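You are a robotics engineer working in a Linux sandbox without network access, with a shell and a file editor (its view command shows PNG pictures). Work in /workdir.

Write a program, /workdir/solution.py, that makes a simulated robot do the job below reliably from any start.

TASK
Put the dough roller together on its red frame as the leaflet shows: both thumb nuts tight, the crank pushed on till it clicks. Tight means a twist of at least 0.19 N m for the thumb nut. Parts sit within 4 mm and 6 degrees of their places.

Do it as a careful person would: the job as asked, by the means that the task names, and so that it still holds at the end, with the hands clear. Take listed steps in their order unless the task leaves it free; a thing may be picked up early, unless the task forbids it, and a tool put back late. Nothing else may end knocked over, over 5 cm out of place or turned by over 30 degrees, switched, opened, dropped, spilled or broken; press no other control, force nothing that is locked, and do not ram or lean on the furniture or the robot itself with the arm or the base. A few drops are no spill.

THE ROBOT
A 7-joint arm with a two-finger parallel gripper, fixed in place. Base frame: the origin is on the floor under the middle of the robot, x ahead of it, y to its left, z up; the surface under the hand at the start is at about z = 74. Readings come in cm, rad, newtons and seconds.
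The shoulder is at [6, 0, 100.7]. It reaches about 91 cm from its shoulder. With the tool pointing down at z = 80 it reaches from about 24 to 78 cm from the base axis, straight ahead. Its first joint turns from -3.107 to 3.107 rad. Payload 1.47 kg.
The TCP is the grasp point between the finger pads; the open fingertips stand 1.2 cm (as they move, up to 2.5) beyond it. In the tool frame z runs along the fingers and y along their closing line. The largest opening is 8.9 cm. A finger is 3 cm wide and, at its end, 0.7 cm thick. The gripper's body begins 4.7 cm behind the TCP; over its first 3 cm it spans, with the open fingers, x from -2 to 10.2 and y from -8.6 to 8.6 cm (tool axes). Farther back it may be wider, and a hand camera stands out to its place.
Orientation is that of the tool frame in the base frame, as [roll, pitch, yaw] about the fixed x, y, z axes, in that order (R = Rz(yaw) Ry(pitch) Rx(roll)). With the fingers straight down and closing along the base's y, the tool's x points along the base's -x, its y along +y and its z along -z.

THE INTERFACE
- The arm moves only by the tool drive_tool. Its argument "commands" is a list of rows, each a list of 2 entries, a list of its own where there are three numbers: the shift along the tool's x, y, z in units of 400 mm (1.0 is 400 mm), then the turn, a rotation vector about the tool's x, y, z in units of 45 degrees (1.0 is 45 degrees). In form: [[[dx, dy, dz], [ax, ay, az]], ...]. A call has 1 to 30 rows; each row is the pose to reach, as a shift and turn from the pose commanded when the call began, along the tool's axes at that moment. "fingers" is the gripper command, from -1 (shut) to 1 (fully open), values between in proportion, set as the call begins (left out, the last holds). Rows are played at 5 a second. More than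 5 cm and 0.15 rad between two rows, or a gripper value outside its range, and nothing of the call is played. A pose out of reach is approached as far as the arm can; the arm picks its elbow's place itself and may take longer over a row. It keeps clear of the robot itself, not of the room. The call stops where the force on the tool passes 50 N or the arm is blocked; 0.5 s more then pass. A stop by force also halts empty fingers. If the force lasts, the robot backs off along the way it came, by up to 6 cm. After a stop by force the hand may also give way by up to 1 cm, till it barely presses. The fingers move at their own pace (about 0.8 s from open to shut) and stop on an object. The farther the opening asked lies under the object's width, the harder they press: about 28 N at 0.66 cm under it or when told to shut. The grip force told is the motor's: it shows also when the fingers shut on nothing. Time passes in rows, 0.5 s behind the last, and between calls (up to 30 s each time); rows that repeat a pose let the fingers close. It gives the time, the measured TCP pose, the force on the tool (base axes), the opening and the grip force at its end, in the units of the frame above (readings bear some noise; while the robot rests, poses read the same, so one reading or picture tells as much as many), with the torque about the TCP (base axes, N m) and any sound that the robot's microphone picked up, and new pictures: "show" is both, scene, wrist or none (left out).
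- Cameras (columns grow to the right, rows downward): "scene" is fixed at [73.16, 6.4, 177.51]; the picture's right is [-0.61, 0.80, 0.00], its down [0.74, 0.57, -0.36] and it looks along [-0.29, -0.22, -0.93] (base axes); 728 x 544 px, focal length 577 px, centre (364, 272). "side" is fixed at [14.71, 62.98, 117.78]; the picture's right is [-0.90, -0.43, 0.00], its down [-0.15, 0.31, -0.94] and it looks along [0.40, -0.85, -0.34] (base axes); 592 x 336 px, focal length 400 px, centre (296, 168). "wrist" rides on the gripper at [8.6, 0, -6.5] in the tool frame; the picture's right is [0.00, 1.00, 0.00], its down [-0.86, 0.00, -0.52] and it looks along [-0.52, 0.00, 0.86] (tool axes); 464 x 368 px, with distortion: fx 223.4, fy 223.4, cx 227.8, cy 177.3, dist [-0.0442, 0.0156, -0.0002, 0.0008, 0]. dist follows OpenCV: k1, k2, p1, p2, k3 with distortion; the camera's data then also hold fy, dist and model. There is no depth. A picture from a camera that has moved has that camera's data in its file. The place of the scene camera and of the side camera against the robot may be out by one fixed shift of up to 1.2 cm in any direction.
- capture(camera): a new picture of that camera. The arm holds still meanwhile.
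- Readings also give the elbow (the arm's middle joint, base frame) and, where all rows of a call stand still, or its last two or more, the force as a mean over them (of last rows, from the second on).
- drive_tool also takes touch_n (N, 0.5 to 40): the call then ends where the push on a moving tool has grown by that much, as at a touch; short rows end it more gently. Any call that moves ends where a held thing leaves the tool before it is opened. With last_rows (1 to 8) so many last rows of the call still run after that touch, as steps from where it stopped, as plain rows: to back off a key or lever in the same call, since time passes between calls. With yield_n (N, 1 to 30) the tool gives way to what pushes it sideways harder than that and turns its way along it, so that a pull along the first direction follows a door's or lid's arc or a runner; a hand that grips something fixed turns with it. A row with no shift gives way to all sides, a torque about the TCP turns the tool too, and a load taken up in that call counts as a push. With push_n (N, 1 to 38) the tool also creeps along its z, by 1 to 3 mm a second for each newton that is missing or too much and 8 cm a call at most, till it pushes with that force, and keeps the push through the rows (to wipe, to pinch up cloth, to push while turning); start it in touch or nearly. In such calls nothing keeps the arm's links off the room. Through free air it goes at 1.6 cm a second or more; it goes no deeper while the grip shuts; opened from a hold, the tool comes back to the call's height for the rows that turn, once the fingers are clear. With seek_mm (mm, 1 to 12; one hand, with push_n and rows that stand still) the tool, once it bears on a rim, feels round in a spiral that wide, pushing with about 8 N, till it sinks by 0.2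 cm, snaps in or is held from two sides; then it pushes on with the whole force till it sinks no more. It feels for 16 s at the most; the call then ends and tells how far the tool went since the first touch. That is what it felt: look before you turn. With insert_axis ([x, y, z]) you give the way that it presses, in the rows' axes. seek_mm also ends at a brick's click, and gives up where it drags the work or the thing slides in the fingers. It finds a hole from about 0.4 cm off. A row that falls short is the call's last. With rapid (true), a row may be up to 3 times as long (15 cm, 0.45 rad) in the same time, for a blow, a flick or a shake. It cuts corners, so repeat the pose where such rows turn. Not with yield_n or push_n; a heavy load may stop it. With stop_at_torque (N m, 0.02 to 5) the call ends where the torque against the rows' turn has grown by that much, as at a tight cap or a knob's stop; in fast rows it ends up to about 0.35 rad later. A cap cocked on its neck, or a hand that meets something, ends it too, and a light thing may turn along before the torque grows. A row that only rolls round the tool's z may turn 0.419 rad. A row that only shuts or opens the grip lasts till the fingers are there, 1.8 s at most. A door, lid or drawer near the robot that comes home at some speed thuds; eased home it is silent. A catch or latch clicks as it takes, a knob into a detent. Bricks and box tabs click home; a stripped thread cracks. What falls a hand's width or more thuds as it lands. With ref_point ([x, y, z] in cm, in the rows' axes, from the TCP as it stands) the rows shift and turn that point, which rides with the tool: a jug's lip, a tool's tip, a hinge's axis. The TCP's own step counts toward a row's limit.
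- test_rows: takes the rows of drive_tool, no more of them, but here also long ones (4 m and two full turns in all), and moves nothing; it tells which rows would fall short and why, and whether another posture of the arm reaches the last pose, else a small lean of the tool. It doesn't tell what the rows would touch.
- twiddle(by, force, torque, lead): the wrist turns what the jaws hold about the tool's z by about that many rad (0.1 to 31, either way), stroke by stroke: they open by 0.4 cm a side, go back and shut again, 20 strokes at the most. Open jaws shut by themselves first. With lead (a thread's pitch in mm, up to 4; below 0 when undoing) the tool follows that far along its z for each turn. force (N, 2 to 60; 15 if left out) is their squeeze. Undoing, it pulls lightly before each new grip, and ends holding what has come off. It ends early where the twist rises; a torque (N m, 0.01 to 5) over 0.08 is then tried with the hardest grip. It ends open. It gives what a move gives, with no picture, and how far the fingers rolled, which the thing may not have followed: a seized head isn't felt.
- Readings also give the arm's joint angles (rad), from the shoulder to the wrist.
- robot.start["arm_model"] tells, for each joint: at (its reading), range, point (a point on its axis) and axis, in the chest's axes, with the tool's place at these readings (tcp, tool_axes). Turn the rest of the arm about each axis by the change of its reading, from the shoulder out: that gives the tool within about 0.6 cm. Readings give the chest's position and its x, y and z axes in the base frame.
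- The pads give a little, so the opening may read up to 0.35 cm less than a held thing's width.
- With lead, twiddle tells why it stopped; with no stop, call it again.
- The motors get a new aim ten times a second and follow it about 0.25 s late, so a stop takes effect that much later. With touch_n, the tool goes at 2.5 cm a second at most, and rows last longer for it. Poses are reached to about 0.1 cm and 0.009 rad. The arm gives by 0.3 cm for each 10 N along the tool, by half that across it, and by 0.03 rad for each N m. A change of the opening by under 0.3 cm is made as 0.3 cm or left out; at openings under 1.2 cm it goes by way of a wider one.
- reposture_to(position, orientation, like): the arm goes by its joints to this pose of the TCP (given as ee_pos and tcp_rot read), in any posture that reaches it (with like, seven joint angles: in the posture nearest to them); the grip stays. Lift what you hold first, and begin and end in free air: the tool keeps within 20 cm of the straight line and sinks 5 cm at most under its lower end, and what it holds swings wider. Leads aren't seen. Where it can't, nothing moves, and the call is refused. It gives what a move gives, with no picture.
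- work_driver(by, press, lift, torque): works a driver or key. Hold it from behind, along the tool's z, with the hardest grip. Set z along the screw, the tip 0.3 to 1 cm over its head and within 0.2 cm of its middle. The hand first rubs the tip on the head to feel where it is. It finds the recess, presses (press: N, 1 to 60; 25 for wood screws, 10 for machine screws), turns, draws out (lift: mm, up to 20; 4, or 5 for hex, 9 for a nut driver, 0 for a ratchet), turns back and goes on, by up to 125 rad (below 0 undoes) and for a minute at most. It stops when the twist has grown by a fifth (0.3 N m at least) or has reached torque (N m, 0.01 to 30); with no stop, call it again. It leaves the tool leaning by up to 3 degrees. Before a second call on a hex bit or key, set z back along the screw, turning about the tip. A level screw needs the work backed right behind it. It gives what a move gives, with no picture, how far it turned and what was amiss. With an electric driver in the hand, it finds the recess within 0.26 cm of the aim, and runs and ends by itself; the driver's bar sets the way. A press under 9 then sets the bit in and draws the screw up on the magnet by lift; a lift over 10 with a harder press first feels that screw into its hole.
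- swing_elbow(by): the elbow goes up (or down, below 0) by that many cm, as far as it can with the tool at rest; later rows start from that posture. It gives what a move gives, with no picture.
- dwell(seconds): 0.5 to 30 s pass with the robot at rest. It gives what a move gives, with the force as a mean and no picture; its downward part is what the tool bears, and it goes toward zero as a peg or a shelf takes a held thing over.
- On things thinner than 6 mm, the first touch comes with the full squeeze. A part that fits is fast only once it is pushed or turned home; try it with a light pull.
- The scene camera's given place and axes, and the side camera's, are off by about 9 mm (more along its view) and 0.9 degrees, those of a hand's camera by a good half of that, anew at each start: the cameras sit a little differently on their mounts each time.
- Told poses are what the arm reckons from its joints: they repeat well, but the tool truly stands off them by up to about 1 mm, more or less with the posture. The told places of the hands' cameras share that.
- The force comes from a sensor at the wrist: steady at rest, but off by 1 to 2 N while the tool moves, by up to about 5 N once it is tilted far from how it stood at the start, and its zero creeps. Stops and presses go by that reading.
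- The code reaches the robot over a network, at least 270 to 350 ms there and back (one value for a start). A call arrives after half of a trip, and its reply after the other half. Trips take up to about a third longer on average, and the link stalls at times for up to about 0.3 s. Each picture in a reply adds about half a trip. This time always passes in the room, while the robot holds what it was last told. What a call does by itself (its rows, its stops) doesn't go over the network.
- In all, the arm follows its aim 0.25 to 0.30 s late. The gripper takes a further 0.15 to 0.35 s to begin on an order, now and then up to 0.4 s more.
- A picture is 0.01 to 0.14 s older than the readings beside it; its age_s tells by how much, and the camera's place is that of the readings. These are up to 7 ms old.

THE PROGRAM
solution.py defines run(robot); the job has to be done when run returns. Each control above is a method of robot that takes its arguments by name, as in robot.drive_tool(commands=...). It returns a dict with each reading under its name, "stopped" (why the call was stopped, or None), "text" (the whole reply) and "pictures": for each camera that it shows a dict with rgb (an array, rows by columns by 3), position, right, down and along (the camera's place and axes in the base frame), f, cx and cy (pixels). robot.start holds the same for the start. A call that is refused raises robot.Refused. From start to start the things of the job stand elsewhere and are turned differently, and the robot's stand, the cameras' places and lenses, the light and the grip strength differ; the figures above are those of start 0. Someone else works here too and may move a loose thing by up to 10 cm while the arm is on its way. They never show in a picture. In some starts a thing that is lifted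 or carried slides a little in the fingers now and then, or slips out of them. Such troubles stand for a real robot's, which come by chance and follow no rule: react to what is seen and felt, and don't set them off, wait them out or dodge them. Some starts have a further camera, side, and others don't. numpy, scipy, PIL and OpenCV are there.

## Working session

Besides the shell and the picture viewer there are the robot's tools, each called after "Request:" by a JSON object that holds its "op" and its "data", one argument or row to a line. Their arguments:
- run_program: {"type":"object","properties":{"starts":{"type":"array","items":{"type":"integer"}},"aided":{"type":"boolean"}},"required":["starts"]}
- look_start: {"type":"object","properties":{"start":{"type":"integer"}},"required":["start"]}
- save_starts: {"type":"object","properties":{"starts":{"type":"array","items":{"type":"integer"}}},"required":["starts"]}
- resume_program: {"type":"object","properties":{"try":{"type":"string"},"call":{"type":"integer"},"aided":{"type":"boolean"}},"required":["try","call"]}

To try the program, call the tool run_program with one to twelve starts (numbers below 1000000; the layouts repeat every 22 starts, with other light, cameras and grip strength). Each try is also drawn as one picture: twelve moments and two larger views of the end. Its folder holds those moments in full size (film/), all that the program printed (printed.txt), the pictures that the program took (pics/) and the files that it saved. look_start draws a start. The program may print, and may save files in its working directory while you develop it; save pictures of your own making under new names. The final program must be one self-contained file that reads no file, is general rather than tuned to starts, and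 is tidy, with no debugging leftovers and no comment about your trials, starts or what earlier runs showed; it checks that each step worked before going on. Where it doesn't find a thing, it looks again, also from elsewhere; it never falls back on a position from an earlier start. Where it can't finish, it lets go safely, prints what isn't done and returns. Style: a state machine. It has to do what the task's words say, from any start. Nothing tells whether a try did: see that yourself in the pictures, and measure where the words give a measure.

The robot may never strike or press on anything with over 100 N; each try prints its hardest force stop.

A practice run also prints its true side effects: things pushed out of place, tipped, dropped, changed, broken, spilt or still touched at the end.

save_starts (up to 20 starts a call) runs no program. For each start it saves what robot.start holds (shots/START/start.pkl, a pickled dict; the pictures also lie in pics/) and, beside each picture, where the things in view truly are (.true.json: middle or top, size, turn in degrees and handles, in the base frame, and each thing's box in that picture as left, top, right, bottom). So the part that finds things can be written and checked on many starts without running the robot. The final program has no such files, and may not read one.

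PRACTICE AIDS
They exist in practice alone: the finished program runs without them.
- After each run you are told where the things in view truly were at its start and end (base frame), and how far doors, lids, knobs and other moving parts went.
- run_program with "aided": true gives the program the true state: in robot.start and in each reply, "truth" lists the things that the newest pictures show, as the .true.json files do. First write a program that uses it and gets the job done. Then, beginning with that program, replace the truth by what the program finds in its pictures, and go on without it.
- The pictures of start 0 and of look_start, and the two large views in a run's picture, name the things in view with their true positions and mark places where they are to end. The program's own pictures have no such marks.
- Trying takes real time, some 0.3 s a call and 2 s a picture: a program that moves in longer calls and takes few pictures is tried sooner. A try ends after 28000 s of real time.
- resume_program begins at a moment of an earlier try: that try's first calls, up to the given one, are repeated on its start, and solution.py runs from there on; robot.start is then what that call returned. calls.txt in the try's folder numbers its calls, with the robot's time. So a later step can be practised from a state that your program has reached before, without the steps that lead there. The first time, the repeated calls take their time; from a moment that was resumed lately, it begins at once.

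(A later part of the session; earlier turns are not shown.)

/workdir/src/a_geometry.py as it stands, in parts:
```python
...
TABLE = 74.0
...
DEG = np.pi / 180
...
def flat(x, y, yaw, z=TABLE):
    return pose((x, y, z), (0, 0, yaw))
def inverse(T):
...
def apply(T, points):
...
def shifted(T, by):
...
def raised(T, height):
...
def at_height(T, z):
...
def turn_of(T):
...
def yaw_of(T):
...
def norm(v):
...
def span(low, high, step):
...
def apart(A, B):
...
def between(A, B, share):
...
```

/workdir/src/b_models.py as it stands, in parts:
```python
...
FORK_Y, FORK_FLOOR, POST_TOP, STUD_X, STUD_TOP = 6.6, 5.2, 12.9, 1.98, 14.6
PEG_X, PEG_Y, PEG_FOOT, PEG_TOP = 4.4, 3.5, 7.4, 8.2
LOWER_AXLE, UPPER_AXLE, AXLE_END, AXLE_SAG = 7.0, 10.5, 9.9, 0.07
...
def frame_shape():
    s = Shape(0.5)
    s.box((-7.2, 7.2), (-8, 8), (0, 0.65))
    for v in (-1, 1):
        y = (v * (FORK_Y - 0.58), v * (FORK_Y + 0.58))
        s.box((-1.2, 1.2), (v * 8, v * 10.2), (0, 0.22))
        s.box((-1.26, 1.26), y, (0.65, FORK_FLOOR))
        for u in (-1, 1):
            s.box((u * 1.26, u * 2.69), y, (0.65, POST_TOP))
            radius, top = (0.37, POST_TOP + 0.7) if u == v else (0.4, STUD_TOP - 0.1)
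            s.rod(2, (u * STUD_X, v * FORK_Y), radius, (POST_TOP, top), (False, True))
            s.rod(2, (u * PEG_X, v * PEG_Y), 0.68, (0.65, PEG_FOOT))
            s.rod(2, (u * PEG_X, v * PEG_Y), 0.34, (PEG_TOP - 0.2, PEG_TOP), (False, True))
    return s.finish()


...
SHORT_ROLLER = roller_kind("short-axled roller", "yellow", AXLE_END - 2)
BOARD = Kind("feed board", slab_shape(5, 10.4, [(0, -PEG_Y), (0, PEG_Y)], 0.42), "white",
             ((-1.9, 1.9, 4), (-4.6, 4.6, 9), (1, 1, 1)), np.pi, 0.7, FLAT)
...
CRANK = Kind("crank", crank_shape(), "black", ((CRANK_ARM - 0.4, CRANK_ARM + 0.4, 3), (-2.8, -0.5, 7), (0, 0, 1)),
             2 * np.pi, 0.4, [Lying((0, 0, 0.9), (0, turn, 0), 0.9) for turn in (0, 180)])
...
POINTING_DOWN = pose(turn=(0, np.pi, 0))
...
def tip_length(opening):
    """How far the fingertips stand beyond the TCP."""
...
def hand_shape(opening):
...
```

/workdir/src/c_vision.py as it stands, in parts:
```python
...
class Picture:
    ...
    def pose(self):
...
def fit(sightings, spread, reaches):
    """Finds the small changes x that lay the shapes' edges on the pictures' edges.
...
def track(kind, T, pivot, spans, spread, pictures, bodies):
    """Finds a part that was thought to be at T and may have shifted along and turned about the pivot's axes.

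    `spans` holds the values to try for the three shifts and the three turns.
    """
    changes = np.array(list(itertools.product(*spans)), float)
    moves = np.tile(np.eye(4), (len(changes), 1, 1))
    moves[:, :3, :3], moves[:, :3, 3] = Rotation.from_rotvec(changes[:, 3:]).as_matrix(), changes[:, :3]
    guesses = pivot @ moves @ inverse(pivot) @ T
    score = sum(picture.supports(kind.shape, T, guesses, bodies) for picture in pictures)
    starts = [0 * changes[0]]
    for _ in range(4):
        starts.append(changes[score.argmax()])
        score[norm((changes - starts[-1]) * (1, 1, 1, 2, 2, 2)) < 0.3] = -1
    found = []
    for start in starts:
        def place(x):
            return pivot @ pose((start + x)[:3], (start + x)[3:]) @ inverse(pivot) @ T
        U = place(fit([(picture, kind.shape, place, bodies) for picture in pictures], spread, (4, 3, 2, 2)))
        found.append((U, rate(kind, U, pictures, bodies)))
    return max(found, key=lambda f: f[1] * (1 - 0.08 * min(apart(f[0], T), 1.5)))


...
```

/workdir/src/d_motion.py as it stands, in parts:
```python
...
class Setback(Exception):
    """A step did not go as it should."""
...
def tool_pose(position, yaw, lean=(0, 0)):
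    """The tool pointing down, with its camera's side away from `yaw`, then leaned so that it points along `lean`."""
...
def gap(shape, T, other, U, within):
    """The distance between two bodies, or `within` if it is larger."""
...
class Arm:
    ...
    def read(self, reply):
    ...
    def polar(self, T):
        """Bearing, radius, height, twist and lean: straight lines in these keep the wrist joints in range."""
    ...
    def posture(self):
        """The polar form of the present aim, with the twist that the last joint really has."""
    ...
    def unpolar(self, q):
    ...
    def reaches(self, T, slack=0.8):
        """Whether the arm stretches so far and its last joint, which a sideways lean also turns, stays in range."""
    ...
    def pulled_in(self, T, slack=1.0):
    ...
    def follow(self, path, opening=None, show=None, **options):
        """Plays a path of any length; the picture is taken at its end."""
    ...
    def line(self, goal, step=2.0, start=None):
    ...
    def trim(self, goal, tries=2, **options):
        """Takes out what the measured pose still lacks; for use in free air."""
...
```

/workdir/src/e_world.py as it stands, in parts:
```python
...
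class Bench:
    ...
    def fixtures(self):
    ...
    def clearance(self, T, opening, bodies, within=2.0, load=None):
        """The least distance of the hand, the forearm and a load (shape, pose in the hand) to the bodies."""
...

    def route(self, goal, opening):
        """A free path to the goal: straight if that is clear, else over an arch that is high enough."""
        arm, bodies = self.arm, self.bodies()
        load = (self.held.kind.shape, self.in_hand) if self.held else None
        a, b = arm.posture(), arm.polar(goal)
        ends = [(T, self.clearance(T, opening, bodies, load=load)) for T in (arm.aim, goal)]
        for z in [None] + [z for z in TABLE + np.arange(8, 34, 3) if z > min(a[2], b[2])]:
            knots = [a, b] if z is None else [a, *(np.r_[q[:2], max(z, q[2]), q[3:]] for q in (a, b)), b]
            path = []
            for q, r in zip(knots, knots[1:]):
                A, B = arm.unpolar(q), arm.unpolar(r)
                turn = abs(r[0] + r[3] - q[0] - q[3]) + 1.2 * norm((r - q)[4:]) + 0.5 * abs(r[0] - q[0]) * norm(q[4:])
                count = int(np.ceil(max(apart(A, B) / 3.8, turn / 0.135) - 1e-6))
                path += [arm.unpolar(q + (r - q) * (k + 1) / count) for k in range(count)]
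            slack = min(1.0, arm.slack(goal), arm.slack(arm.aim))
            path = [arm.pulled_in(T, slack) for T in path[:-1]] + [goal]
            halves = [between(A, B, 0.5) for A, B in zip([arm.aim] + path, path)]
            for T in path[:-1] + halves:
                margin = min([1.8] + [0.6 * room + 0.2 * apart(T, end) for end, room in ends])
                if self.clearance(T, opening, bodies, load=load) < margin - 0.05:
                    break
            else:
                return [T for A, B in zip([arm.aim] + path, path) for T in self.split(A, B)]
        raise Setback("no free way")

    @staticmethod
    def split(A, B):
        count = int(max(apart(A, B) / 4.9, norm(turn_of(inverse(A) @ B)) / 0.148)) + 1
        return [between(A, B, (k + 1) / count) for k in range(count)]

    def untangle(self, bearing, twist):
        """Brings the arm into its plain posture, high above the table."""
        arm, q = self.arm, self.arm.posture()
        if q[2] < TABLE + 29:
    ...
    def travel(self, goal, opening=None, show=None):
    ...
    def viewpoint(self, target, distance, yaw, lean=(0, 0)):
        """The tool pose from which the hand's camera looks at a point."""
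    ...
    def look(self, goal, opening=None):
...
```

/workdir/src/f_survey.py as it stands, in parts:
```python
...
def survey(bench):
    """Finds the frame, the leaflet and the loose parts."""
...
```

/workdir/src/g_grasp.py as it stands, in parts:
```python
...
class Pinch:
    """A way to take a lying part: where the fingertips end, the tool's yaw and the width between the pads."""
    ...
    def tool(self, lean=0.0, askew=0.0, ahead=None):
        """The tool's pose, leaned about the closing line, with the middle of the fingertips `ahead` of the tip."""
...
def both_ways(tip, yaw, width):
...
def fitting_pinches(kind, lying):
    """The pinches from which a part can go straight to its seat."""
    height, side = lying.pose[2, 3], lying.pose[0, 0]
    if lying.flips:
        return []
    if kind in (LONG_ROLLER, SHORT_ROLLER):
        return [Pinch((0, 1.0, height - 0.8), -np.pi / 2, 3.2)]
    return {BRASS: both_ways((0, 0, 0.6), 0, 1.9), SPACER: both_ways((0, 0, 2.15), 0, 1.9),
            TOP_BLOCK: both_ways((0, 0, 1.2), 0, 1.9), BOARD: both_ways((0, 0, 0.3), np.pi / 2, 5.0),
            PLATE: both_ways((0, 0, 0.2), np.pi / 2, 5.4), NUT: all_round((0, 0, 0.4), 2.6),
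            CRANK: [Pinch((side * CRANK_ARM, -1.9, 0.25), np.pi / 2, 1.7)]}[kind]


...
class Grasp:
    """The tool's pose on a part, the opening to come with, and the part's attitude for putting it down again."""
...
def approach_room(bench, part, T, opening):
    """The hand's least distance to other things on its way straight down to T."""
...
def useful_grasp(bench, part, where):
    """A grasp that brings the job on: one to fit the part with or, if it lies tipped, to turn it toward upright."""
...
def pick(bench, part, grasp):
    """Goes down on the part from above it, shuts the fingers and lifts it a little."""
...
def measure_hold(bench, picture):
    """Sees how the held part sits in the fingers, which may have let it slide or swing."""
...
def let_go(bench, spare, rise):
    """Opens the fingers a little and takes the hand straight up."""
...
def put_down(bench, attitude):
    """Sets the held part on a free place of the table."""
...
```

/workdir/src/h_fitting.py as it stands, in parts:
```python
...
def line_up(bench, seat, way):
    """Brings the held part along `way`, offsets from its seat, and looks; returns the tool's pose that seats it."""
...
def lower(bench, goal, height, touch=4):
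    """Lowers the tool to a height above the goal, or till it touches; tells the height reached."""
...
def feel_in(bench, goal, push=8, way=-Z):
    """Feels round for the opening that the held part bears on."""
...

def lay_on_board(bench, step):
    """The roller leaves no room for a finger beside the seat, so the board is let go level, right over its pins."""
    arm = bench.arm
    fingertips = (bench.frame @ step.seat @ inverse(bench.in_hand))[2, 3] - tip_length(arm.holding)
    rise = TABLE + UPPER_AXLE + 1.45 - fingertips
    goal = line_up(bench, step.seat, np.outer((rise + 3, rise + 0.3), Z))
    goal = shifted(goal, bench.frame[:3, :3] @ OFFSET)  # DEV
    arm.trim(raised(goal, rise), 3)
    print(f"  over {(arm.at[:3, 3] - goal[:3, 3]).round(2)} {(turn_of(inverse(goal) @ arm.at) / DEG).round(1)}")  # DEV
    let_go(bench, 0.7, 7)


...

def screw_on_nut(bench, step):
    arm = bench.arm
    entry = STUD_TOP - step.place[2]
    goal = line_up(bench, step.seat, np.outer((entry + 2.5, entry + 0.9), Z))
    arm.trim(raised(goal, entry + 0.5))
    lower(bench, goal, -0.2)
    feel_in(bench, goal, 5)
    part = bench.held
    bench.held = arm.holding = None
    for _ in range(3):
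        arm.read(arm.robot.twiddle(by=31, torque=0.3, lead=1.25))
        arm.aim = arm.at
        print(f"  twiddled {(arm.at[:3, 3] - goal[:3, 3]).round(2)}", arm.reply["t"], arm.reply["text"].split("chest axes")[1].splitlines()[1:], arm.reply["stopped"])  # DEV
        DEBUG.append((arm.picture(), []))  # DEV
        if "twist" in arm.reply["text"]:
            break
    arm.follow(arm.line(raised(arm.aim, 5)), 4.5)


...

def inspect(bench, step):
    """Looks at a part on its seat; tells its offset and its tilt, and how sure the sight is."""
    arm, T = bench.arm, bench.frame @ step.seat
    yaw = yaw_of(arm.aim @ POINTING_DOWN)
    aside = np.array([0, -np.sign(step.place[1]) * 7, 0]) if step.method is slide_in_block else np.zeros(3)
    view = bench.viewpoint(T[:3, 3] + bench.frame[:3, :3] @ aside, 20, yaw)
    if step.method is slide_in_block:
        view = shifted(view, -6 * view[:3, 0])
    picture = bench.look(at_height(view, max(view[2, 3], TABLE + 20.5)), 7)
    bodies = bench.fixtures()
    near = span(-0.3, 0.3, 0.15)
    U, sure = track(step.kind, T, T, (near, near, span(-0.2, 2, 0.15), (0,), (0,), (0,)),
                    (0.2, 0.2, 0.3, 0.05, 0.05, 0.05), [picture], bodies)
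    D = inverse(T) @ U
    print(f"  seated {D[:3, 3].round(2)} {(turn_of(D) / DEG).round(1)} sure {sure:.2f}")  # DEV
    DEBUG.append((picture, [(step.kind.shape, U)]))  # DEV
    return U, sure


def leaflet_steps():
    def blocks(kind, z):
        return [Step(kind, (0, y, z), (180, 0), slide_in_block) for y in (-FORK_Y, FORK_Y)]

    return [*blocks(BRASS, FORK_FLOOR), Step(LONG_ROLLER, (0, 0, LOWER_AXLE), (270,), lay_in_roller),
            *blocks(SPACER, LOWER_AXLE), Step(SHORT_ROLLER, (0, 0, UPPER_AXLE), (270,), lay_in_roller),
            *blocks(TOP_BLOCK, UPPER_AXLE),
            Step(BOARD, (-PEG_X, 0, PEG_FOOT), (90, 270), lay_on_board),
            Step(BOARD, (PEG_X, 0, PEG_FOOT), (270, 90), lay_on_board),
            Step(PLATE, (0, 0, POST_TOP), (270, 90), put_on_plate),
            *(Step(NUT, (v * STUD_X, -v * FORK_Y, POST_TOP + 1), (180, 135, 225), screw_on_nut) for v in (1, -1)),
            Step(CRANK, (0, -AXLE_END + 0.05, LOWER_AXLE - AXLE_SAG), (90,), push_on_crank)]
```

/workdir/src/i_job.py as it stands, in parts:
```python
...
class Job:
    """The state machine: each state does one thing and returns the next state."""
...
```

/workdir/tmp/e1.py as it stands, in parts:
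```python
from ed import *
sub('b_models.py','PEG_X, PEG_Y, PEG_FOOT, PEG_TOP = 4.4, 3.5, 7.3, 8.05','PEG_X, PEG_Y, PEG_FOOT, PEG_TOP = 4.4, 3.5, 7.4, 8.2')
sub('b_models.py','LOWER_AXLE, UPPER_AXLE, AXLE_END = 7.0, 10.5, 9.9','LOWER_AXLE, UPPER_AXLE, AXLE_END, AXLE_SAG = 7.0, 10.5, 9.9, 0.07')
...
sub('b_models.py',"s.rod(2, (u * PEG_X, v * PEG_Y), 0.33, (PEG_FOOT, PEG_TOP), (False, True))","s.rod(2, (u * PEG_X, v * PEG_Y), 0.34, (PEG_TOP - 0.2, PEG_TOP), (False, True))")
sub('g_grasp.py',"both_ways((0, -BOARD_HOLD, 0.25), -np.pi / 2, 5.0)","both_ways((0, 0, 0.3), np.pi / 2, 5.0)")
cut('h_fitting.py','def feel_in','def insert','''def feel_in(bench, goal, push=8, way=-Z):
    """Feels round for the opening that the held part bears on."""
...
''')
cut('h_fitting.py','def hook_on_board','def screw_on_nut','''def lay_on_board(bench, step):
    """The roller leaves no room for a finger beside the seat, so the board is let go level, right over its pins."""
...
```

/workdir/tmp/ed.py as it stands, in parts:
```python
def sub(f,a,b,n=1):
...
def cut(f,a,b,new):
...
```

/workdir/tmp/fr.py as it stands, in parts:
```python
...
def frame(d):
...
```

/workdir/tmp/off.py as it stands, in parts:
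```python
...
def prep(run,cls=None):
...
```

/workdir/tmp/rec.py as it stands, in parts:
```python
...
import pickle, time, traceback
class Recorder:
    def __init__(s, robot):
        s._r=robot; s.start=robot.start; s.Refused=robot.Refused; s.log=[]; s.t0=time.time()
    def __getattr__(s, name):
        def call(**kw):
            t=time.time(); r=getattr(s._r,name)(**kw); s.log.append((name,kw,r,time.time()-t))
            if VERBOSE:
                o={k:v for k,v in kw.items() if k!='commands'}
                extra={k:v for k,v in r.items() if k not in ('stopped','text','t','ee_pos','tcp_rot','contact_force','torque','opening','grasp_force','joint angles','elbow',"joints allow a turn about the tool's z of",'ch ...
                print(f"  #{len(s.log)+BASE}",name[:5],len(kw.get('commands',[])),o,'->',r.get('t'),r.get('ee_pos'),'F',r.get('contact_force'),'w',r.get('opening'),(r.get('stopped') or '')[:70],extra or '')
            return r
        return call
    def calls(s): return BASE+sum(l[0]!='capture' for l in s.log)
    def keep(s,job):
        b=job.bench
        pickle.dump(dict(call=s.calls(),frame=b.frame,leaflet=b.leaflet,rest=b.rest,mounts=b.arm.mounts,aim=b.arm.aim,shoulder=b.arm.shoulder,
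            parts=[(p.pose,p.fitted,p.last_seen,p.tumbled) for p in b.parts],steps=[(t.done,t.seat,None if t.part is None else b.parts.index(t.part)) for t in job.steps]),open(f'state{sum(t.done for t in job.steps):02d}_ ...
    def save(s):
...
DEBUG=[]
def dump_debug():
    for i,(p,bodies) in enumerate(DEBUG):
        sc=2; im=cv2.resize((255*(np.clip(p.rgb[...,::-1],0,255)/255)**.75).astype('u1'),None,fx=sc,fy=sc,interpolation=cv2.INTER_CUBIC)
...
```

Request:
{"op": "run_program", "data": {
  "starts": [0,2,5,16]
}}

```text
start 0: the program ran to its end; ended at 68 s after 12 calls; force stops 0; side effects: none; picture: runs/013_start0/film.png
truly, at the start (base frame, cm): brass bearing block middle [58.5, -53.7, 74.9], turned 139.0 degrees; brass bearing block middle [50.3, -48.3, 74.9], turned -135.0 degrees; spacer block middle [39.3, -2.8, 75.7], turned 152.0 degrees; spacer block middle [48.3, -26.1, 75.7], turned -47.0 degrees; top block middle [55.1, -35.1, 75.2], turned 163.0 degrees; top block middle [42.8, -18.9, 75.2], turned -168.0 degrees; long-axled roller middle [43.5, 12.4, 76.4], turned 6.0 degrees; short-axled roller middle [50.4, 14.1, 76.4], turned 6.0 degrees; feed board middle [71.0, -1.7, 74.5], turned 173.0 degrees; feed board middle [71.3, -22.3, 74.5], turned -162.0 degrees; top plate middle [62.4, 16.0, 74.5], turned 69.0 degrees; crank middle [72.5, -31.0, 74.9], turned 9.0 degrees; thumb nut middle [65.3, -40.2, 74.7], turned 36.0 degrees; thumb nut middle [48.1, -34.3, 74.7], turned -180.0 degrees
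truly, at the end (base frame, cm): brass bearing block middle [58.5, -53.7, 74.9], turned 139.0 degrees; brass bearing block middle [50.3, -48.3, 74.9], turned -135.0 degrees; spacer block middle [39.3, -2.8, 75.7], turned 152.0 degrees; spacer block middle [48.3, -26.1, 75.7], turned -47.0 degrees; top block middle [55.1, -35.1, 75.2], turned 163.0 degrees; top block middle [42.8, -18.9, 75.2], turned -168.0 degrees; long-axled roller middle [43.5, 12.4, 76.4], turned 6.0 degrees; short-axled roller middle [50.4, 14.1, 76.4], turned 6.0 degrees; feed board middle [69.2, -3.8, 74.5], turned 119.0 degrees; feed board middle [71.3, -22.3, 74.5], turned -162.0 degrees; top plate middle [62.4, 16.0, 74.5], turned 69.0 degrees; crank middle [72.5, -31.0, 74.9], turned 9.0 degrees; thumb nut middle [65.3, -40.2, 74.7], turned 36.0 degrees; thumb nut middle [48.1, -34.3, 74.7], turned -180.0 degrees; leaflet middle [88.7, -14.9, 87.3], turned -89.0 degrees; roller rest middle [47.1, 13.3, 75.0], turned -84.0 degrees
Traceback (most recent call last):
  File "solution.py", line 846, in follow
    if not self.drive([path[i] for i in rows], opening, **options):
           ~~~~~~~~~~^^^^^^^^^^^^^^^^^^^^^^^^^^^^^^^^^^^^^^^^^^^^^
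  File "solution.py", line 837, in drive
    raise Lost("the part has left the fingers")
<run_path>.Lost: the part has left the fingers
real 141 in calls 84

start 2: the program ran to its end; ended at 137 s after 38 calls; force stops 0; side effects: none; picture: runs/013_start2/film.png
truly, at the start (base frame, cm): brass bearing block middle [56.4, -37.7, 74.9], turned -150.0 degrees; brass bearing block middle [67.9, -26.6, 74.9], turned 133.0 degrees; spacer block middle [56.0, -31.2, 75.7], turned -26.0 degrees; spacer block middle [36.4, -30.3, 75.7], turned -12.0 degrees; top block middle [66.5, -12.9, 75.2], turned 89.0 degrees; top block middle [69.3, -19.1, 75.2], turned 160.0 degrees; long-axled roller middle [45.3, 29.8, 76.4], turned -10.0 degrees; short-axled roller middle [52.4, 29.5, 76.4], turned -10.0 degrees; feed board middle [68.7, 16.6, 74.5], turned -89.0 degrees; feed board middle [40.4, -13.1, 74.5], turned -160.0 degrees; top plate middle [68.8, 31.7, 74.5], turned -138.0 degrees; crank middle [56.3, -20.4, 74.9], turned 16.0 degrees; thumb nut middle [79.7, -32.3, 74.7], turned 90.0 degrees; thumb nut middle [59.6, -11.4, 74.7], turned -135.0 degrees
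truly, at the end (base frame, cm): brass bearing block middle [56.4, -37.7, 74.9], turned -150.0 degrees; brass bearing block middle [67.9, -26.6, 74.9], turned 133.0 degrees; spacer block middle [56.0, -31.2, 75.7], turned -26.0 degrees; spacer block middle [36.4, -30.3, 75.7], turned -12.0 degrees; top block middle [66.5, -12.9, 75.2], turned 89.0 degrees; top block middle [69.3, -19.1, 75.2], turned 160.0 degrees; long-axled roller middle [45.3, 29.8, 76.4], turned -10.0 degrees; short-axled roller middle [52.4, 29.5, 76.4], turned -10.0 degrees; feed board middle [53.3, -0.1, 78.3], turned 172.0 degrees; feed board middle [55.0, 1.2, 75.3], turned -94.0 degrees; top plate middle [68.8, 31.7, 74.5], turned -138.0 degrees; crank middle [56.3, -20.4, 74.9], turned 16.0 degrees; thumb nut middle [79.7, -32.3, 74.7], turned 90.0 degrees; thumb nut middle [59.6, -11.4, 74.7], turned -135.0 degrees; roller rest middle [48.9, 29.7, 75.0], turned -100.0 degrees; leaflet middle [88.5, 1.8, 87.3], turned -90.0 degrees
Traceback (most recent call last):
  File "solution.py", line 846, in follow
    if not self.drive([path[i] for i in rows], opening, **options):
           ~~~~~~~~~~^^^^^^^^^^^^^^^^^^^^^^^^^^^^^^^^^^^^^^^^^^^^^
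  File "solution.py", line 837, in drive
    raise Lost("the part has left the fingers")
<run_path>.Lost: the part has left the fingers
real 249 in calls 191

start 5: the program did not end by itself; ended at 17142 s after 2519 calls; force stops 0; side effects: none; picture: runs/013_start5/film.png
truly, at the start (base frame, cm): brass bearing block middle [59.0, -40.2, 74.9], turned -179.0 degrees; brass bearing block middle [69.3, -39.4, 74.9], turned -13.0 degrees; spacer block middle [38.1, -35.9, 75.7], turned 100.0 degrees; spacer block middle [42.0, -23.3, 75.7], turned 87.0 degrees; top block middle [47.4, -12.3, 75.2], turned -3.0 degrees; top block middle [59.5, -27.3, 75.2], turned -141.0 degrees; long-axled roller middle [47.2, 9.1, 76.4], turned 18.0 degrees; short-axled roller middle [53.6, 12.1, 76.4], turned 18.0 degrees; feed board middle [73.6, -3.2, 74.5], turned -141.0 degrees; feed board middle [73.7, -17.6, 74.5], turned -84.0 degrees; top plate middle [68.5, 11.9, 74.5], turned -81.0 degrees; crank middle [74.0, -29.4, 74.9], turned 8.0 degrees; thumb nut middle [62.7, -49.1, 74.7], turned -160.0 degrees; thumb nut middle [47.7, -38.7, 74.7], turned 179.0 degrees
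truly, at the end (base frame, cm): brass bearing block middle [59.0, -40.2, 74.9], turned -179.0 degrees; brass bearing block middle [69.3, -39.4, 74.9], turned -13.0 degrees; spacer block middle [38.1, -35.9, 75.7], turned 100.0 degrees; spacer block middle [42.0, -23.3, 75.7], turned 87.0 degrees; top block middle [47.0, -11.9, 75.2], turned -9.0 degrees; top block middle [59.5, -27.3, 75.2], turned -141.0 degrees; long-axled roller middle [47.2, 9.1, 76.4], turned 18.0 degrees; short-axled roller middle [53.6, 12.1, 76.4], turned 18.0 degrees; feed board middle [61.1, -13.8, 75.3], turned 84.0 degrees; feed board middle [61.6, -13.1, 76.3], turned -86.0 degrees; top plate middle [68.5, 11.9, 74.5], turned -81.0 degrees; crank middle [74.0, -29.4, 74.9], turned 8.0 degrees; thumb nut middle [62.7, -49.1, 74.7], turned -160.0 degrees; thumb nut middle [47.7, -38.7, 74.7], turned 179.0 degrees

start 16: the program did not end by itself; ended at 24589 s after 5059 calls; force stops 0; side effects: none; picture: runs/013_start16/film.png
truly, at the start (base frame, cm): brass bearing block middle [34.9, 35.6, 74.9], turned 61.0 degrees; brass bearing block middle [67.0, 3.4, 74.9], turned 91.0 degrees; spacer block middle [67.1, 42.6, 75.7], turned 65.0 degrees; spacer block middle [48.9, 26.6, 75.7], turned -5.0 degrees; top block middle [60.1, 21.0, 75.2], turned 4.0 degrees; top block middle [63.6, 51.2, 75.2], turned 78.0 degrees; long-axled roller middle [25.4, 54.3, 76.4], turned 19.0 degrees; short-axled roller middle [31.7, 57.5, 76.4], turned 19.0 degrees; feed board middle [51.6, 54.5, 74.5], turned -158.0 degrees; feed board middle [76.7, 13.0, 74.5], turned -155.0 degrees; top plate middle [40.3, 63.3, 74.5], turned -49.0 degrees; crank middle [73.0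, 37.1, 74.9], turned 32.0 degrees; thumb nut middle [62.8, 26.0, 74.7], turned -78.0 degrees; thumb nut middle [86.7, 26.8, 74.7], turned 58.0 degrees
truly, at the end (base frame, cm): brass bearing block middle [34.9, 35.6, 74.9], turned 61.0 degrees; brass bearing block middle [67.0, 3.4, 74.9], turned 91.0 degrees; spacer block middle [67.1, 42.6, 75.7], turned 65.0 degrees; spacer block middle [48.8, 24.7, 75.7], turned 16.0 degrees; top block middle [60.1, 21.0, 75.2], turned 4.0 degrees; top block middle [63.6, 51.2, 75.2], turned 78.0 degrees; long-axled roller middle [25.4, 54.3, 76.4], turned 19.0 degrees; short-axled roller middle [31.7, 57.5, 76.4], turned 19.0 degrees; feed board middle [52.8, 41.7, 75.3], turned -45.0 degrees; feed board middle [51.5, 39.9, 76.3], turned 135.0 degrees; top plate middle [40.3, 63.3, 74.5], turned -49.0 degrees; crank middle [73.0, 37.1, 74.9], turned 32.0 degrees; thumb nut middle [62.8, 26.0, 74.7], turned -78.0 degrees; thumb nut middle [86.7, 26.8, 74.7], turned 58.0 degrees; roller rest middle [28.6, 56.0, 75.0], turned -71.0 degrees; leaflet middle [76.9, 60.9, 87.3], turned -45.0 degrees
```

```bash
cd /workdir; for s in 0 2 5 16; do echo == $s; head -40 runs/013_start$s/out.txt | cut -c1-160 | grep -v "^  File\|^    "; done; du -sh runs/013*; df -h . | tail -1
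```

```text
== 0
feed board # 6 t 25.6 fit [ -1.  65.  83. 174.  -0.   0.] 6.5
  took [-0.01  0.05] sure 0.91 w 5.0
offset (0, 0)
Traceback (most recent call last):
<run_path>.Lost: the part has left the fingers
== 2
feed board # 7 t 28.8 fit [-21.  37.  83. 222.  -0.  -0.] 6.5
  took [-0.04  0.08] sure 0.93 w 5.0
offset (0, 0)
  hold [-0.16  0.    0.01] [ 0.1  0.  -0. ] sure 0.85 w 5.0
  frame [0.05 0.01] 0.01
  over [-0.04 -0.06  4.32] [-0.1 -0.2  0.3]
  seated [ 0.25 -0.03  0.26] [ 2.8  1.5 -3.1] sure 0.54
  took [-0.22  0.17] sure 0.35 w 5.07
offset (0.12, 0)
  hold [-0.22 -0.05 -0.03] [0.  1.  0.3] sure 0.37 w 5.07
  frame [0.03 0.01] 0.04
  over [-0.    0.01  4.21] [-0.1 -0.2 -0. ]
  seated [-0.17  0.24 -0.22] [ 2.5  0.3 -0.3] sure 0.03
MISS
feed board # 31 t 114.3 fit [ 15.  65.  83. 256.   0.   0.] 6.5
  took [0.02 0.06] sure 0.98 w 5.0
offset (0, 0)
Traceback (most recent call last):
<run_path>.Lost: the part has left the fingers
== 5
feed board # 6 t 26.0 fit [ -3.  68.  83. 222.   0.   0.] 6.5
  took [-0.04  0.18] sure 0.98 w 5.0
offset (0, 0)
  hold [-0.11  0.27  0.  ] [ 0.1 -0.  -0.1] sure 0.90 w 5.0
  frame [-0.01 -0.06] 0.06
  over [-0.   -0.01  4.31] [ 0.  -0.1 -0.1]
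  seated [-0.02 -0.02 -0.02] [-0.  -0.1 -0.2] sure 0.91
  took [-0.06 -0.08] sure 0.79 w 5.0
offset (0.12, 0)
  hold [-0.   -0.02 -0.05] [-0.1 -0.2  0. ] sure 0.83 w 5.0
  frame [-0.02 -0.04] 0.05
  over [-0.   -0.04  4.28] [ 0.  -0.2  0. ]
  seated [ 0.39 -0.16 -0.38] [ 1.5 -0.   0.1] sure 0.12
MISS
feed board # 29 t 97.9 fit [-14.  70.  83. 110.   0.   0.] 5.7
  took [-0.03 -0.11] sure 0.85 w 5.0
offset (0, 0)
  hold [-0.    0.01 -0.01] [-0.1 -0.1  0.1] sure 0.83 w 5.0
  frame [ 0.03 -0.03] 0.07
  over [ 0.02 -0.    4.13] [-0.2  0.3  0. ]
  seated [ 0.01 -0.01 -0.05] [ 0.2  0.  -0.8] sure 0.89
  took [-0.05 -0.1 ] sure 0.77 w 5.04
offset (-0.2, 0)
  hold [ 0.06  0.03 -0.02] [-0.2 -0.1 -0. ] sure 0.80 w 5.04
  frame [-0.02 -0.02] 0.07
  over [ 0.05 -0.04  4.29] [0.3 0.  0.1]
  seated [ 0.41 -0.27 -0.27] [0.8 0.3 0.1] sure 0.10
MISS
  find feed boar [([60.8, -13.6, 74.6], 0, np.float64(1.09)), ([49.0, -21.3, 74.0], 0, np.float64(0.98))]
  find feed boar [([49.0, -21.3, 74.0], 0, np.float64(0.98)), ([64.4, -0.3, 74.0], 0, 0.0)]
feed board # 54 t 147.2 fit [-26.  48.  83. 122.   0.   0.] 5.7
  see top block moved 0.60 sure 1.11
  took [-0.03 -0.03] sure 0.82 w 5.0
offset (0, 0.2)
  hold [ 0.02  0.02 -0.  ] [-0.  -0.2  0.1] sure 0.83 w 5.0
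  frame [ 0.01 -0.04] 0.07
  over [ 0.02 -0.09  4.25] [ 0.3  0.1 -0.1]
  seated [-0.01  0.   -0.07] [ 0.1 -0.5 -0.3] sure 0.89
  took [-0.07 -0.07] sure 0.72 w 5.0
offset (0.2, 0)
== 16
  find brass bea [([15.0, 81.2, 74.0], 0, np.float64(0.32)), ([67.4, 4.1, 74.0], 0, np.float64(0.12))]
feed board # 7 t 26.6 move [ 49.  73.  83. 152.   4.  -2.] 6.5
  took [-0.07  0.1 ] sure 0.89 w 4.99
  hold [ 0.11  0.24 -0.07] [-0.1 -0.1  0.1] sure 1.00 w 4.99
feed board # 17 t 82.6 fit [ 38.  45.  83. 225.   0.   0.] 6.5
  took [0.   0.08] sure 0.91 w 4.99
offset (0, 0)
  hold [-0.19  0.17 -0.08] [ 0.  -0.3 -0.1] sure 0.87 w 4.99
  frame [ 0.01 -0.  ] 0.07
  over [-0.04 -0.    4.32] [-0.2  0.3  0.3]
  seated [-0.04 -0.43  0.87] [ 0.1  0.2 -1.9] sure 0.79
MISS
  took [-0.03 -0.06] sure 0.82 w 4.99
offset (0.12, 0)
  hold [-0.02  0.01  0.03] [-0.3 -0.4 -0.1] sure 0.87 w 4.99
  frame [ 0.01 -0.01] 0.05
  over [0.01 0.01 4.2 ] [0.  0.4 0.2]
  seated [-0.38  0.16 -0.42] [ 0.1 -0.4 -0.2] sure 0.14
MISS
feed board # 41 t 132.3 move [ 11.  72.  83. 194.   4.   1.] 6.5
  took [0.01 0.05] sure 0.75 w 4.99
  hold [ 0.33  0.14 -0.03] [-0.1 -0.1 -0. ] sure 0.87 w 4.99
feed board # 51 t 156.4 fit [ 10.  66.  83. 135.   0.   0.] 6.5
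  see feed boar moved 0.05 sure 0.68
  see thumb nut moved 0.12 sure 0.59
  took [ 0.02 -0.12] sure 0.70 w 4.99
offset (0, 0)
  hold [ 0.04  0.02 -0.04] [ 0.  -0.3  0.2] sure 0.85 w 4.99
  frame [-0.   -0.01] 0.03
  over [ 0.05 -0.04  4.22] [0.4 0.3 0.1]
  seated [0.04 0.14 0.91] [ 0.5  0.4 -4.4] sure 0.76
MISS
  took [ 0.03 -0.05] sure 0.61 w 4.99
offset (-0.2, 0)
  hold [-0.32  0.1   0.04] [ 0.2  0.1 -0.2] sure 0.88 w 4.99
  frame [ 0.02 -0.01] 0.04
  over [-0.02 -0.09  4.18] [-0.1  0.1  0.3]
  seated [ 0.42 -0.3   0.09] [-0.7  0.1  0.4] sure 0.12
MISS
  find feed boar [([42.7, 30.7, 74.0], 0, np.float64(1.07)), ([61.1, 46.1, 74.0], 0, 0.0)]
14M	runs/013_start0
937M	runs/013_start16
19M	runs/013_start2
12M	runs/013_start5
/dev/vda        252G  3.0G   79G   4% /
```

```bash
cd /workdir; rm -rf runs/013_start16/pics; cd tmp; python3 lg.py 013_start0 8 14 | cut -c1-250; python3 lg.py 013_start2 35 45 | cut -c1-250; cat > t11.py <<'E'
from off import *
for run in ('013_start0','013_start2'):
    b,P,log=prep(run)
    n,kw,r,_=log[-1]; prev=log[-2][2]
    A=pose(prev['ee_pos'],Rotation.from_euler('xyz',prev['tcp_rot']).as_rotvec())
    print(run,(inverse(b.frame)@A)[:3,3])
    for row in kw['commands']:
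        T=inverse(b.frame)@A@pose(np.array(row[0])*40,np.array(row[1])*np.pi/4); print('  ',T[:3,3].round(1),round(yaw_of(T)/DEG))
    print(r['text'][-300:])
E
python3 t11.py; sed -n 40,75p ../runs/013_start5/out.txt | cut -c1-150; tail -5 ../runs/013_start5/out.txt | cut -c1-150;  tail -5 ../runs/013_start16/out.txt | cut -c1-150; grep -c MISS ../runs/013_start{5,16}/out.txt
```

```text
8 drive 2 {'fingers': 0.46} 57.8 [71.03, -1.66, 79.79] F [-0.2, 0.2, 0.3] w 6.48  
9 drive 7 {'touch_n': 4} 60.1 [70.96, -1.74, 76.54] F [-0.2, -0.1, 0.1] w 6.48  
10 drive 5 {'show': 'wrist', 'fingers': -1.0} 62.6 [70.97, -1.72, 76.56] F [0.1, 0.2, 0.2] w 5.0  
11 drive 2 {} 64.2 [71.0, -1.67, 80.5] F [0.1, 0.3, -0.7] w 5.0  
12 drive 21 {'show': 'wrist'} 67.6 [59.83, -9.76, 93.96] F [0.0, -0.1, 0.1] w 2.24 stopped in row 11: the held thing left the tool; the command 
35 drive 5 {'show': 'wrist', 'fingers': -1.0} 127.6 [68.67, 16.7, 76.44] F [0.2, 0.4, 0.1] w 5.0  
36 drive 2 {} 129.3 [68.71, 16.62, 80.39] F [-0.1, 0.2, -0.7] w 5.0  
37 drive 17 {} 134.3 [59.88, 7.53, 93.99] F [0.1, 0.0, -0.4] w 5.0  
38 drive 17 {'show': 'wrist'} 136.7 [54.25, 3.27, 94.02] F [0.1, 0.2, -0.1] w 2.28 stopped in row 8: the held thing left the tool; the commande 
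013_start0 [15.226 11.751  6.5  ]
   [15.2 11.8  9.9] -7
   [15.2 11.8 13.2] -7
   [15.2 11.8 16.6] -7
   [15.2 11.8 19.9] -7
   [13.5 10.3 19.9] -15
   [11.8  8.9 19.9] -22
   [10.1  7.6 19.9] -30
   [ 8.3  6.4 19.9] -37
   [ 6.5  5.2 19.9] -45
   [ 4.7  4.1 19.9] -52
   [ 2.9  3.2 19.9] -60
   [ 1.1  2.3 19.9] -67
   [-0.8  1.4 19.9] -75
   [-2.7  0.7 19.9] -82
   [-4.5  0.  20. ] -90
   [-4.5  0.  17.2] -90
   [-4.5  0.  17.2] -90
   [-4.5  0.  16.3] -90
   [-4.5  0.  15.4] -90
   [-4.5  0.  14.5] -90
   [-4.5  0.  14.5] -90
0.091, 1.098, 0.845]
elbow: [18.59, -4.31, 127.3]
joints allow a turn about the tool's z of: [2.269, -4.363]
chest position: [-0.0, 0.01, 100.7]
chest axes: [[1.0, 0.0, 0.0], [0.0, 1.0, 0.0], [0.0, 0.0, 1.0]]
stopped in row 11: the held thing left the tool; the commanded pose is now the measured one
013_start2 [ 4.062  5.854 19.99 ]
   [ 3.3  5.2 20. ] -15
   [ 2.6  4.7 20. ] -22
   [ 1.8  4.1 20. ] -30
   [ 1.1  3.5 20. ] -37
   [ 0.3  3.  20. ] -45
   [-0.5  2.4 20. ] -52
   [-1.2  1.9 20. ] -60
   [-2.   1.4 20. ] -67
   [-2.8  0.9 20. ] -75
   [-3.6  0.5 20. ] -83
   [-4.4  0.  20. ] -90
   [-4.4  0.  17.2] -90
   [-4.4  0.  17.2] -90
   [-4.4  0.  16.3] -90
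   [-4.4  0.  15.4] -90
   [-4.4  0.  14.5] -90
   [-4.4  0.  14.5] -90
.007, 1.031, 1.183]
elbow: [13.31, 0.28, 129.59]
joints allow a turn about the tool's z of: [1.745, -4.189]
chest position: [-0.01, -0.0, 100.71]
chest axes: [[1.0, 0.0, 0.0], [0.0, 1.0, 0.0], [0.0, 0.0, 1.0]]
stopped in row 8: the held thing left the tool; the commanded pose is now the measured one
offset (0.2, 0)
  hold [ 0.02 -0.   -0.04] [-0.2 -0.3 -0.1] sure 0.81 w 5.0
  frame [-0.03 -0.02] 0.05
  over [0.08 0.03 4.19] [ 0.   0.2 -0.1]
  seated [ 0.4  -0.35 -0.33] [-0.7  0.6  0.2] sure 0.10
MISS
setback: there is no way to take the feed board
setback: there is no way to take the feed board
setback: there is no way to take the feed board
setback: there is no way to take the feed board
setback: there is no way to take the feed board
setback: there is no way to take the feed board
setback: there is no way to take the feed board
setback: there is no way to take the feed board
setback: there is no way to take the feed board
setback: there is no way to take the feed board
setback: there is no way to take the feed board
setback: there is no way to take the feed board
setback: there is no way to take the feed board
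setback: there is no way to take the feed board
setback: there is no way to take the feed board
setback: there is no way to take the feed board
setback: there is no way to take the feed board
setback: there is no way to take the feed board
setback: there is no way to take the feed board
setback: there is no way to take the feed board
setback: there is no way to take the feed board
setback: there is no way to take the feed board
setback: there is no way to take the feed board
setback: there is no way to take the feed board
setback: there is no way to take the feed board
setback: there is no way to take the feed board
setback: there is no way to take the feed board
setback: there is no way to take the feed board
setback: there is no way to take the feed board
setback: there is no way to take the feed board
setback: there is no way to take the feed board
setback: there is no way to take the feed board
setback: there is no way to take the feed board
setback: there is no way to take the feed board
setback: there is no way to take the feed board
  find feed boar [([60.9, 45.9, 74.0], 0, np.float64(0.21)), ([50.9, 39.3, 74.6], 0, 0.0)]
  find feed boar [([29.9, 34.2, 74.0], 0, np.float64(0.19)), ([57.2, 49.4, 74.0], 0, np.float64(0.17))]
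  find feed boar [([29.9, 34.2, 74.0], 0, np.float64(0.19)), ([57.2, 49.4, 74.0], 0, np.float64(0.17))]
  find feed boar [([51.1, 40.3, 74.6], 0, np.float64(0.45)), ([43.8, 35.5, 74.0], 0, np.float64(0.23))]
  find feed boar [([51.1, 40.3, 74.6], 0, np.float64(0.45)), ([43.8, 35.5, 74.0], 0, np.float64(0.23))]
../runs/013_start5/out.txt:3
../runs/013_start16/out.txt:6
```

```bash
cd /workdir/tmp; cat > e2.py <<'E'
from ed import *
sub('b_models.py','PEG_X, PEG_Y, PEG_FOOT, PEG_TOP = 4.4, 3.5, 7.4, 8.2','PEG_X, PEG_Y, PEG_FOOT, PEG_HEAD = 4.4, 3.5, 7.38, 8.1')
sub('b_models.py','(PEG_TOP - 0.2, PEG_TOP)','(PEG_HEAD - 0.1, PEG_HEAD + 0.1)')
sub('g_grasp.py',"both_ways((0, 0, 0.3), np.pi / 2, 5.0)","both_ways((0, -5.4, 0.2), -np.pi / 2, 5.0)")
cut('e_world.py','    def route(','    @staticmethod','''    def detour(self, start, goal):
        """The places to pass so that a load is over the frame for as short a stretch as can be."""
        a, b = (apply(inverse(self.frame), T[:3, 3])[:2] for T in (start, goal))
        corners = list(itertools.product((-13, 13), (-15, 15)))
        porches = [(x, b[1]) for x in (-13, 13)] + [(b[0], y) for y in (-15, 15)]
        ways = [list(way) for count in range(3) for way in itertools.permutations(corners, count)]

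        def cost(way):
            legs = [np.linspace(p, q, 20) for p, q in zip([a] + way, way + [b])]
            return len(way) + sum(norm(leg[-1] - leg[0]) * (1 + 6 * (abs(leg) < (9, 10)).all(axis=1).mean()) for leg in legs)

        way = min(ways + [way + [porch] for way in ways for porch in porches], key=cost)
        return [self.frame @ flat(*place, 0, 0) for place in way]

    def outlines(self, goal):
        """The corners, in polar form, of ever higher paths to the goal."""
        a, b = self.arm.posture(), self.arm.polar(goal)
        places = self.detour(self.arm.aim, goal) if self.held else []
        if not places:
            yield [a, b]
        for z in TABLE + np.arange(8, 34, 3):
            passes = [np.r_[self.arm.polar(T)[:2], z, (a + (b - a) * (k + 1) / len(places))[3:]] for k, T in enumerate(places)]
            top = max(z, b[2])
            if z > min(a[2], b[2]):
                yield [a, np.r_[a[:2], max(z, a[2]), a[3:]], *passes, *(np.r_[q[:2], top, q[3:]] for q in passes[-1:] + [b]), b]

    def route(self, goal, opening):
        """A free path to the goal: straight if that is clear, else over an arch that is high enough."""
        arm, bodies = self.arm, self.bodies()
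        load = (self.held.kind.shape, self.in_hand) if self.held else None
        ends = [(T, self.clearance(T, opening, bodies, load=load)) for T in (arm.aim, goal)]
        for knots in self.outlines(goal):
            path = []
            for q, r in zip(knots, knots[1:]):
                A, B = arm.unpolar(q), arm.unpolar(r)
                turn = abs(r[0] + r[3] - q[0] - q[3]) + 1.2 * norm((r - q)[4:]) + 0.5 * abs(r[0] - q[0]) * norm(q[4:])
                count = int(np.ceil(max(apart(A, B) / 3.8, turn / 0.135) - 1e-6))
                path += [arm.unpolar(q + (r - q) * (k + 1) / count) for k in range(count)]
            slack = min(1.0, arm.slack(goal), arm.slack(arm.aim))
            path = [arm.pulled_in(T, slack) for T in path[:-1]] + [goal]
            halves = [between(A, B, 0.5) for A, B in zip([arm.aim] + path, path)]
            for T in path[:-1] + halves:
                margin = min([1.8] + [0.6 * room + 0.2 * apart(T, end) for end, room in ends])
                if self.clearance(T, opening, bodies, load=load) < margin - 0.05:
                    break
            else:
                return [T for A, B in zip([arm.aim] + path, path) for T in self.split(A, B)]
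        raise Setback("no free way")

''')
cut('h_fitting.py','def lay_on_board','def screw_on_nut','''def hook_on_board(bench, step):
    """Beside its seat the rollers leave no room for a finger. So the board goes on one pin aslant, with the
    held end above the rollers, and tips down on the other pin when it is let go."""
    arm, out = bench.arm, np.sign(step.place[0])
    end = np.sign((step.seat @ inverse(bench.in_hand))[1, 3])
    head = pose((step.place[0], -end * PEG_Y, PEG_HEAD))
    roller = (SHORT_ROLLER.shape, pose((0, 0, UPPER_AXLE - AXLE_SAG)))
    for pitch in span(27, 36, 0.5) * DEG:
        depth = (PEG_HEAD - PEG_FOOT) * np.cos(pitch) - 0.68 * np.sin(pitch)
        slant = pose(turn=(end * pitch, 0, 0))
        hooked = head @ slant @ inverse(head) @ raised(step.seat, PEG_HEAD - PEG_FOOT - depth)
        if gap(hand_shape(arm.holding + 0.5), hooked @ inverse(bench.in_hand), *roller, 1) > 0.05:
            break
    up, aside = slant[:3, 2], out * 1.2 * X + end * 0.5 * Y
    goal = line_up(bench, hooked, [up + aside + 7 * Z, up + aside + 0.5 * Z, 0.9 * up])
    up = bench.frame[:3, :3] @ up
    arm.trim(shifted(goal, 0.75 * up), 3)
    arm.follow(arm.line(shifted(arm.aim, goal[:3, 3] - arm.at[:3, 3]), 0.2), touch_n=3, show="wrist")
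    measure_hold(bench, arm.picture())
    hole = apply(inverse(bench.frame @ hooked) @ arm.at @ bench.in_hand, apply(inverse(hooked), head[:3, 3]))
    miss = hole - apply(inverse(hooked), head[:3, 3])
    print(f"  hooked {pitch / DEG:.1f} {miss.round(2)} F {arm.force} {arm.reply['stopped']}")  # DEV
    if miss[2] > 0.27:
        arm.follow(arm.line(shifted(arm.aim, 0.6 * up), 0.3))
        raise Setback("the feed board does not go on its pin")
    let_go(bench, 0.5, 7)


def nudge_board(bench, step, seen):
    """Turns a board that lies on top of one pin about the other one, by a push on its outer edge."""
    arm, out = bench.arm, np.sign(step.place[0])
    high = max(apply(inverse(bench.frame) @ seen, np.outer((-PEG_Y, PEG_Y), Y)), key=lambda hole: hole[2])
    outward = out * (high[0] - step.place[0])
    y = np.sign(high[1]) * (PEG_Y if outward > 0 else -5.45)
    start, end = (bench.frame @ tool_pose((out * (PEG_X + 4.0 + room), y, PEG_FOOT + 0.25 + tip_length(0)), np.pi)
                  for room in (max(outward, 0) + 0.8, -0.35))
    bench.travel(raised(start, 6), 0)
    arm.follow(arm.line(start, 1.0), touch_n=3)
    arm.follow(arm.line(end, 0.1), touch_n=2)
    print(f"  nudged {outward:.2f} to {(inverse(bench.frame) @ arm.at)[:3, 3].round(2)} F {arm.force} {(arm.reply['stopped'] or '')[:30]}")  # DEV
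    arm.follow(arm.line(start) + arm.line(raised(start, 9), 3, start))


''')
sub('h_fitting.py','lay_on_board','hook_on_board',2)
cut('h_fitting.py','def inspect','def leaflet_steps','''def inspect(bench, step):
    """Looks at a part on its seat; tells its pose and how sure the sight is."""
    arm, kind, T = bench.arm, step.kind, bench.frame @ step.seat
    yaw = yaw_of(arm.aim @ POINTING_DOWN)
    near, none = span(-0.3, 0.3, 0.15), (0,)
    spans, spread = (near, near, span(-0.2, 2, 0.15), none, none, none), (0.2, 0.2, 0.3, 0.05, 0.05, 0.05)
    view = bench.viewpoint(T[:3, 3], 20, yaw)
    if step.method is slide_in_block:
        view = shifted(view, -6 * view[:3, 0] - np.sign(step.place[1]) * 7 * bench.frame[:3, 1])
    if kind is BOARD:
        spans = (near[::2], near[::2], (0, 0.45, 0.9), (-0.13, 0, 0.13), (-0.2, 0, 0.2), span(-0.12, 0.12, 0.04))
        spread = (0.3, 0.3, 0.3, 0.1, 0.15, 0.1)
    if kind is CRANK:
        view = bench.viewpoint(apply(bench.frame, step.place - 2 * Z), 22, yaw_of(bench.frame) + np.pi / 2)
        view = shifted(view, 3 * bench.frame[:3, 0])
        T = bench.frame @ pose(step.place, (0, np.pi / 2, 0))
        spans, spread = (none, span(-1.2, 0.3, 0.3), none, none, span(-1.6, 1.6, 0.08), none), (0.05, 0.3, 0.05, 0.01, 0.1, 0.01)
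    picture = bench.look(at_height(view, max(view[2, 3], TABLE + 20.5)), 7)
    U, sure = track(kind, T, T, spans, spread, [picture], bench.fixtures())
    D = inverse(T) @ U  # DEV
    print(f"  seated {D[:3, 3].round(2)} {(turn_of(D) / DEG).round(1)} sure {sure:.2f}")  # DEV
    DEBUG.append((picture, [(kind.shape, U)]))  # DEV
    return U, sure


''')
sub('c_vision.py','''    starts = [0 * changes[0]]''','''    starts = [0 * changes[0]]''')
sub('h_fitting.py','''    lower(bench, goal, -0.2)
    feel_in(bench, goal, 5)
    part = bench.held
''','''    lower(bench, goal, -0.2)
''')
s=open('rec.py').read()
s=s.replace("""            t=time.time(); r=""","""            if len(s.log)>=LIMIT[0] or time.time()-s.t0>LIMIT[1]: raise Watchdog('limit')
            t=time.time(); r=""").replace("class Recorder:","class Watchdog(Exception): pass\nLIMIT=[420,2100]\nclass Recorder:")
s=s.replace("s.t0=time.time()\n","s.t0=time.time(); s.alarm()\n",1).replace("    def calls(s)","""    def alarm(s):
        import signal
        def ring(*a): raise Watchdog('alarm')
        try: signal.signal(signal.SIGALRM,ring); signal.alarm(LIMIT[1]+60)
        except Exception as e: print('no alarm',e)
    def calls(s)""")
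s=s.replace("enumerate(DEBUG)","enumerate(DEBUG[:150])")
open('rec.py','w').write(s)
E
python3 e2.py
cat > d4.py <<'E'
VERBOSE=False; LIMIT=[190,800]
def trial(robot):
    job=Job(robot); b=job.bench; arm=b.arm; job.survey()
    steps=job.steps
    def until(target):
        state=job.choose
        for _ in range(14):
            if state==target: return
            try: state=state()
            except Setback as e: print('setback:',e); state=job.recover
        raise Watchdog('stuck')
    job.steps=steps[8:9]
    until(job.fit); part=job.part
    for step in (steps[8],steps[9],steps[8],steps[9]):
        job.steps=[step]
        try: job.fit()
        except Setback as e:
            print('setback:',e)
            if arm.opening<3: break
            arm.follow(arm.line(raised(arm.aim,8))); continue
        U,sure=inspect(b,step)
        for _ in range(2):
            if sure>.5 and apart(U,b.frame@step.seat)>.25:
                nudge_board(b,step,U); U,sure=inspect(b,step)
        if sure<.5: print('MISS'); break
        part.pose=U; g=useful_grasp(b,part,U)
        if g is None:
            g=Grasp(5.0,Pinch((0,-5.4,.2),-np.pi/2,5.).tool(),5.6)
            if not arm.reaches(U@g.tool): g.tool=pose(turn=(0,0,np.pi))@g.tool
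            print('forced',approach_room(b,part,U@g.tool,5.6))
            break
        b.travel(raised(U@g.tool,9),g.opening); pick(b,part,g); arm.follow(arm.line(raised(arm.aim,6)))
    if b.held and arm.opening>3: put_down(b,BOARD.lyings[0].pose)
    elif b.held: b.held=arm.holding=None; part.pose=None
    else: return
    job.steps=steps[:3]+steps[-1:]
    job.run(job.choose)
def run(robot):
    import sys
    robot=Recorder(robot); np.set_printoptions(suppress=True)
    out=sys.stdout; sys.stdout=open('out.txt','w',buffering=1)
    try: trial(robot)
    except Exception:
        traceback.print_exc(file=sys.stdout); traceback.print_exc(limit=-1,file=out)
    finally:
        sys.stdout=out; robot.save(); dump_debug()
E
cat > t12.py <<'E'
from off import *
b,P,log=prep('012_start0'); arm=b.arm
part=b.parts[3]; part.pose=b.frame@pose((4.4,0,7.38))
for p in fitting_pinches(BOARD,BOARD.lyings[0]):
    print(approach_room(b,part,part.pose@p.tool(),5.7), p.tool().round(2)[:3])
E
python3 t12.py
```

```text
-0.390000000000002 [[-0.    1.    0.   -0.  ]
 [ 1.    0.   -0.   -5.4 ]
 [-0.    0.   -1.    2.47]]
-0.390000000000002 [[-0.   -1.    0.   -0.  ]
 [-1.    0.    0.    5.4 ]
 [-0.    0.   -1.    2.47]]
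```

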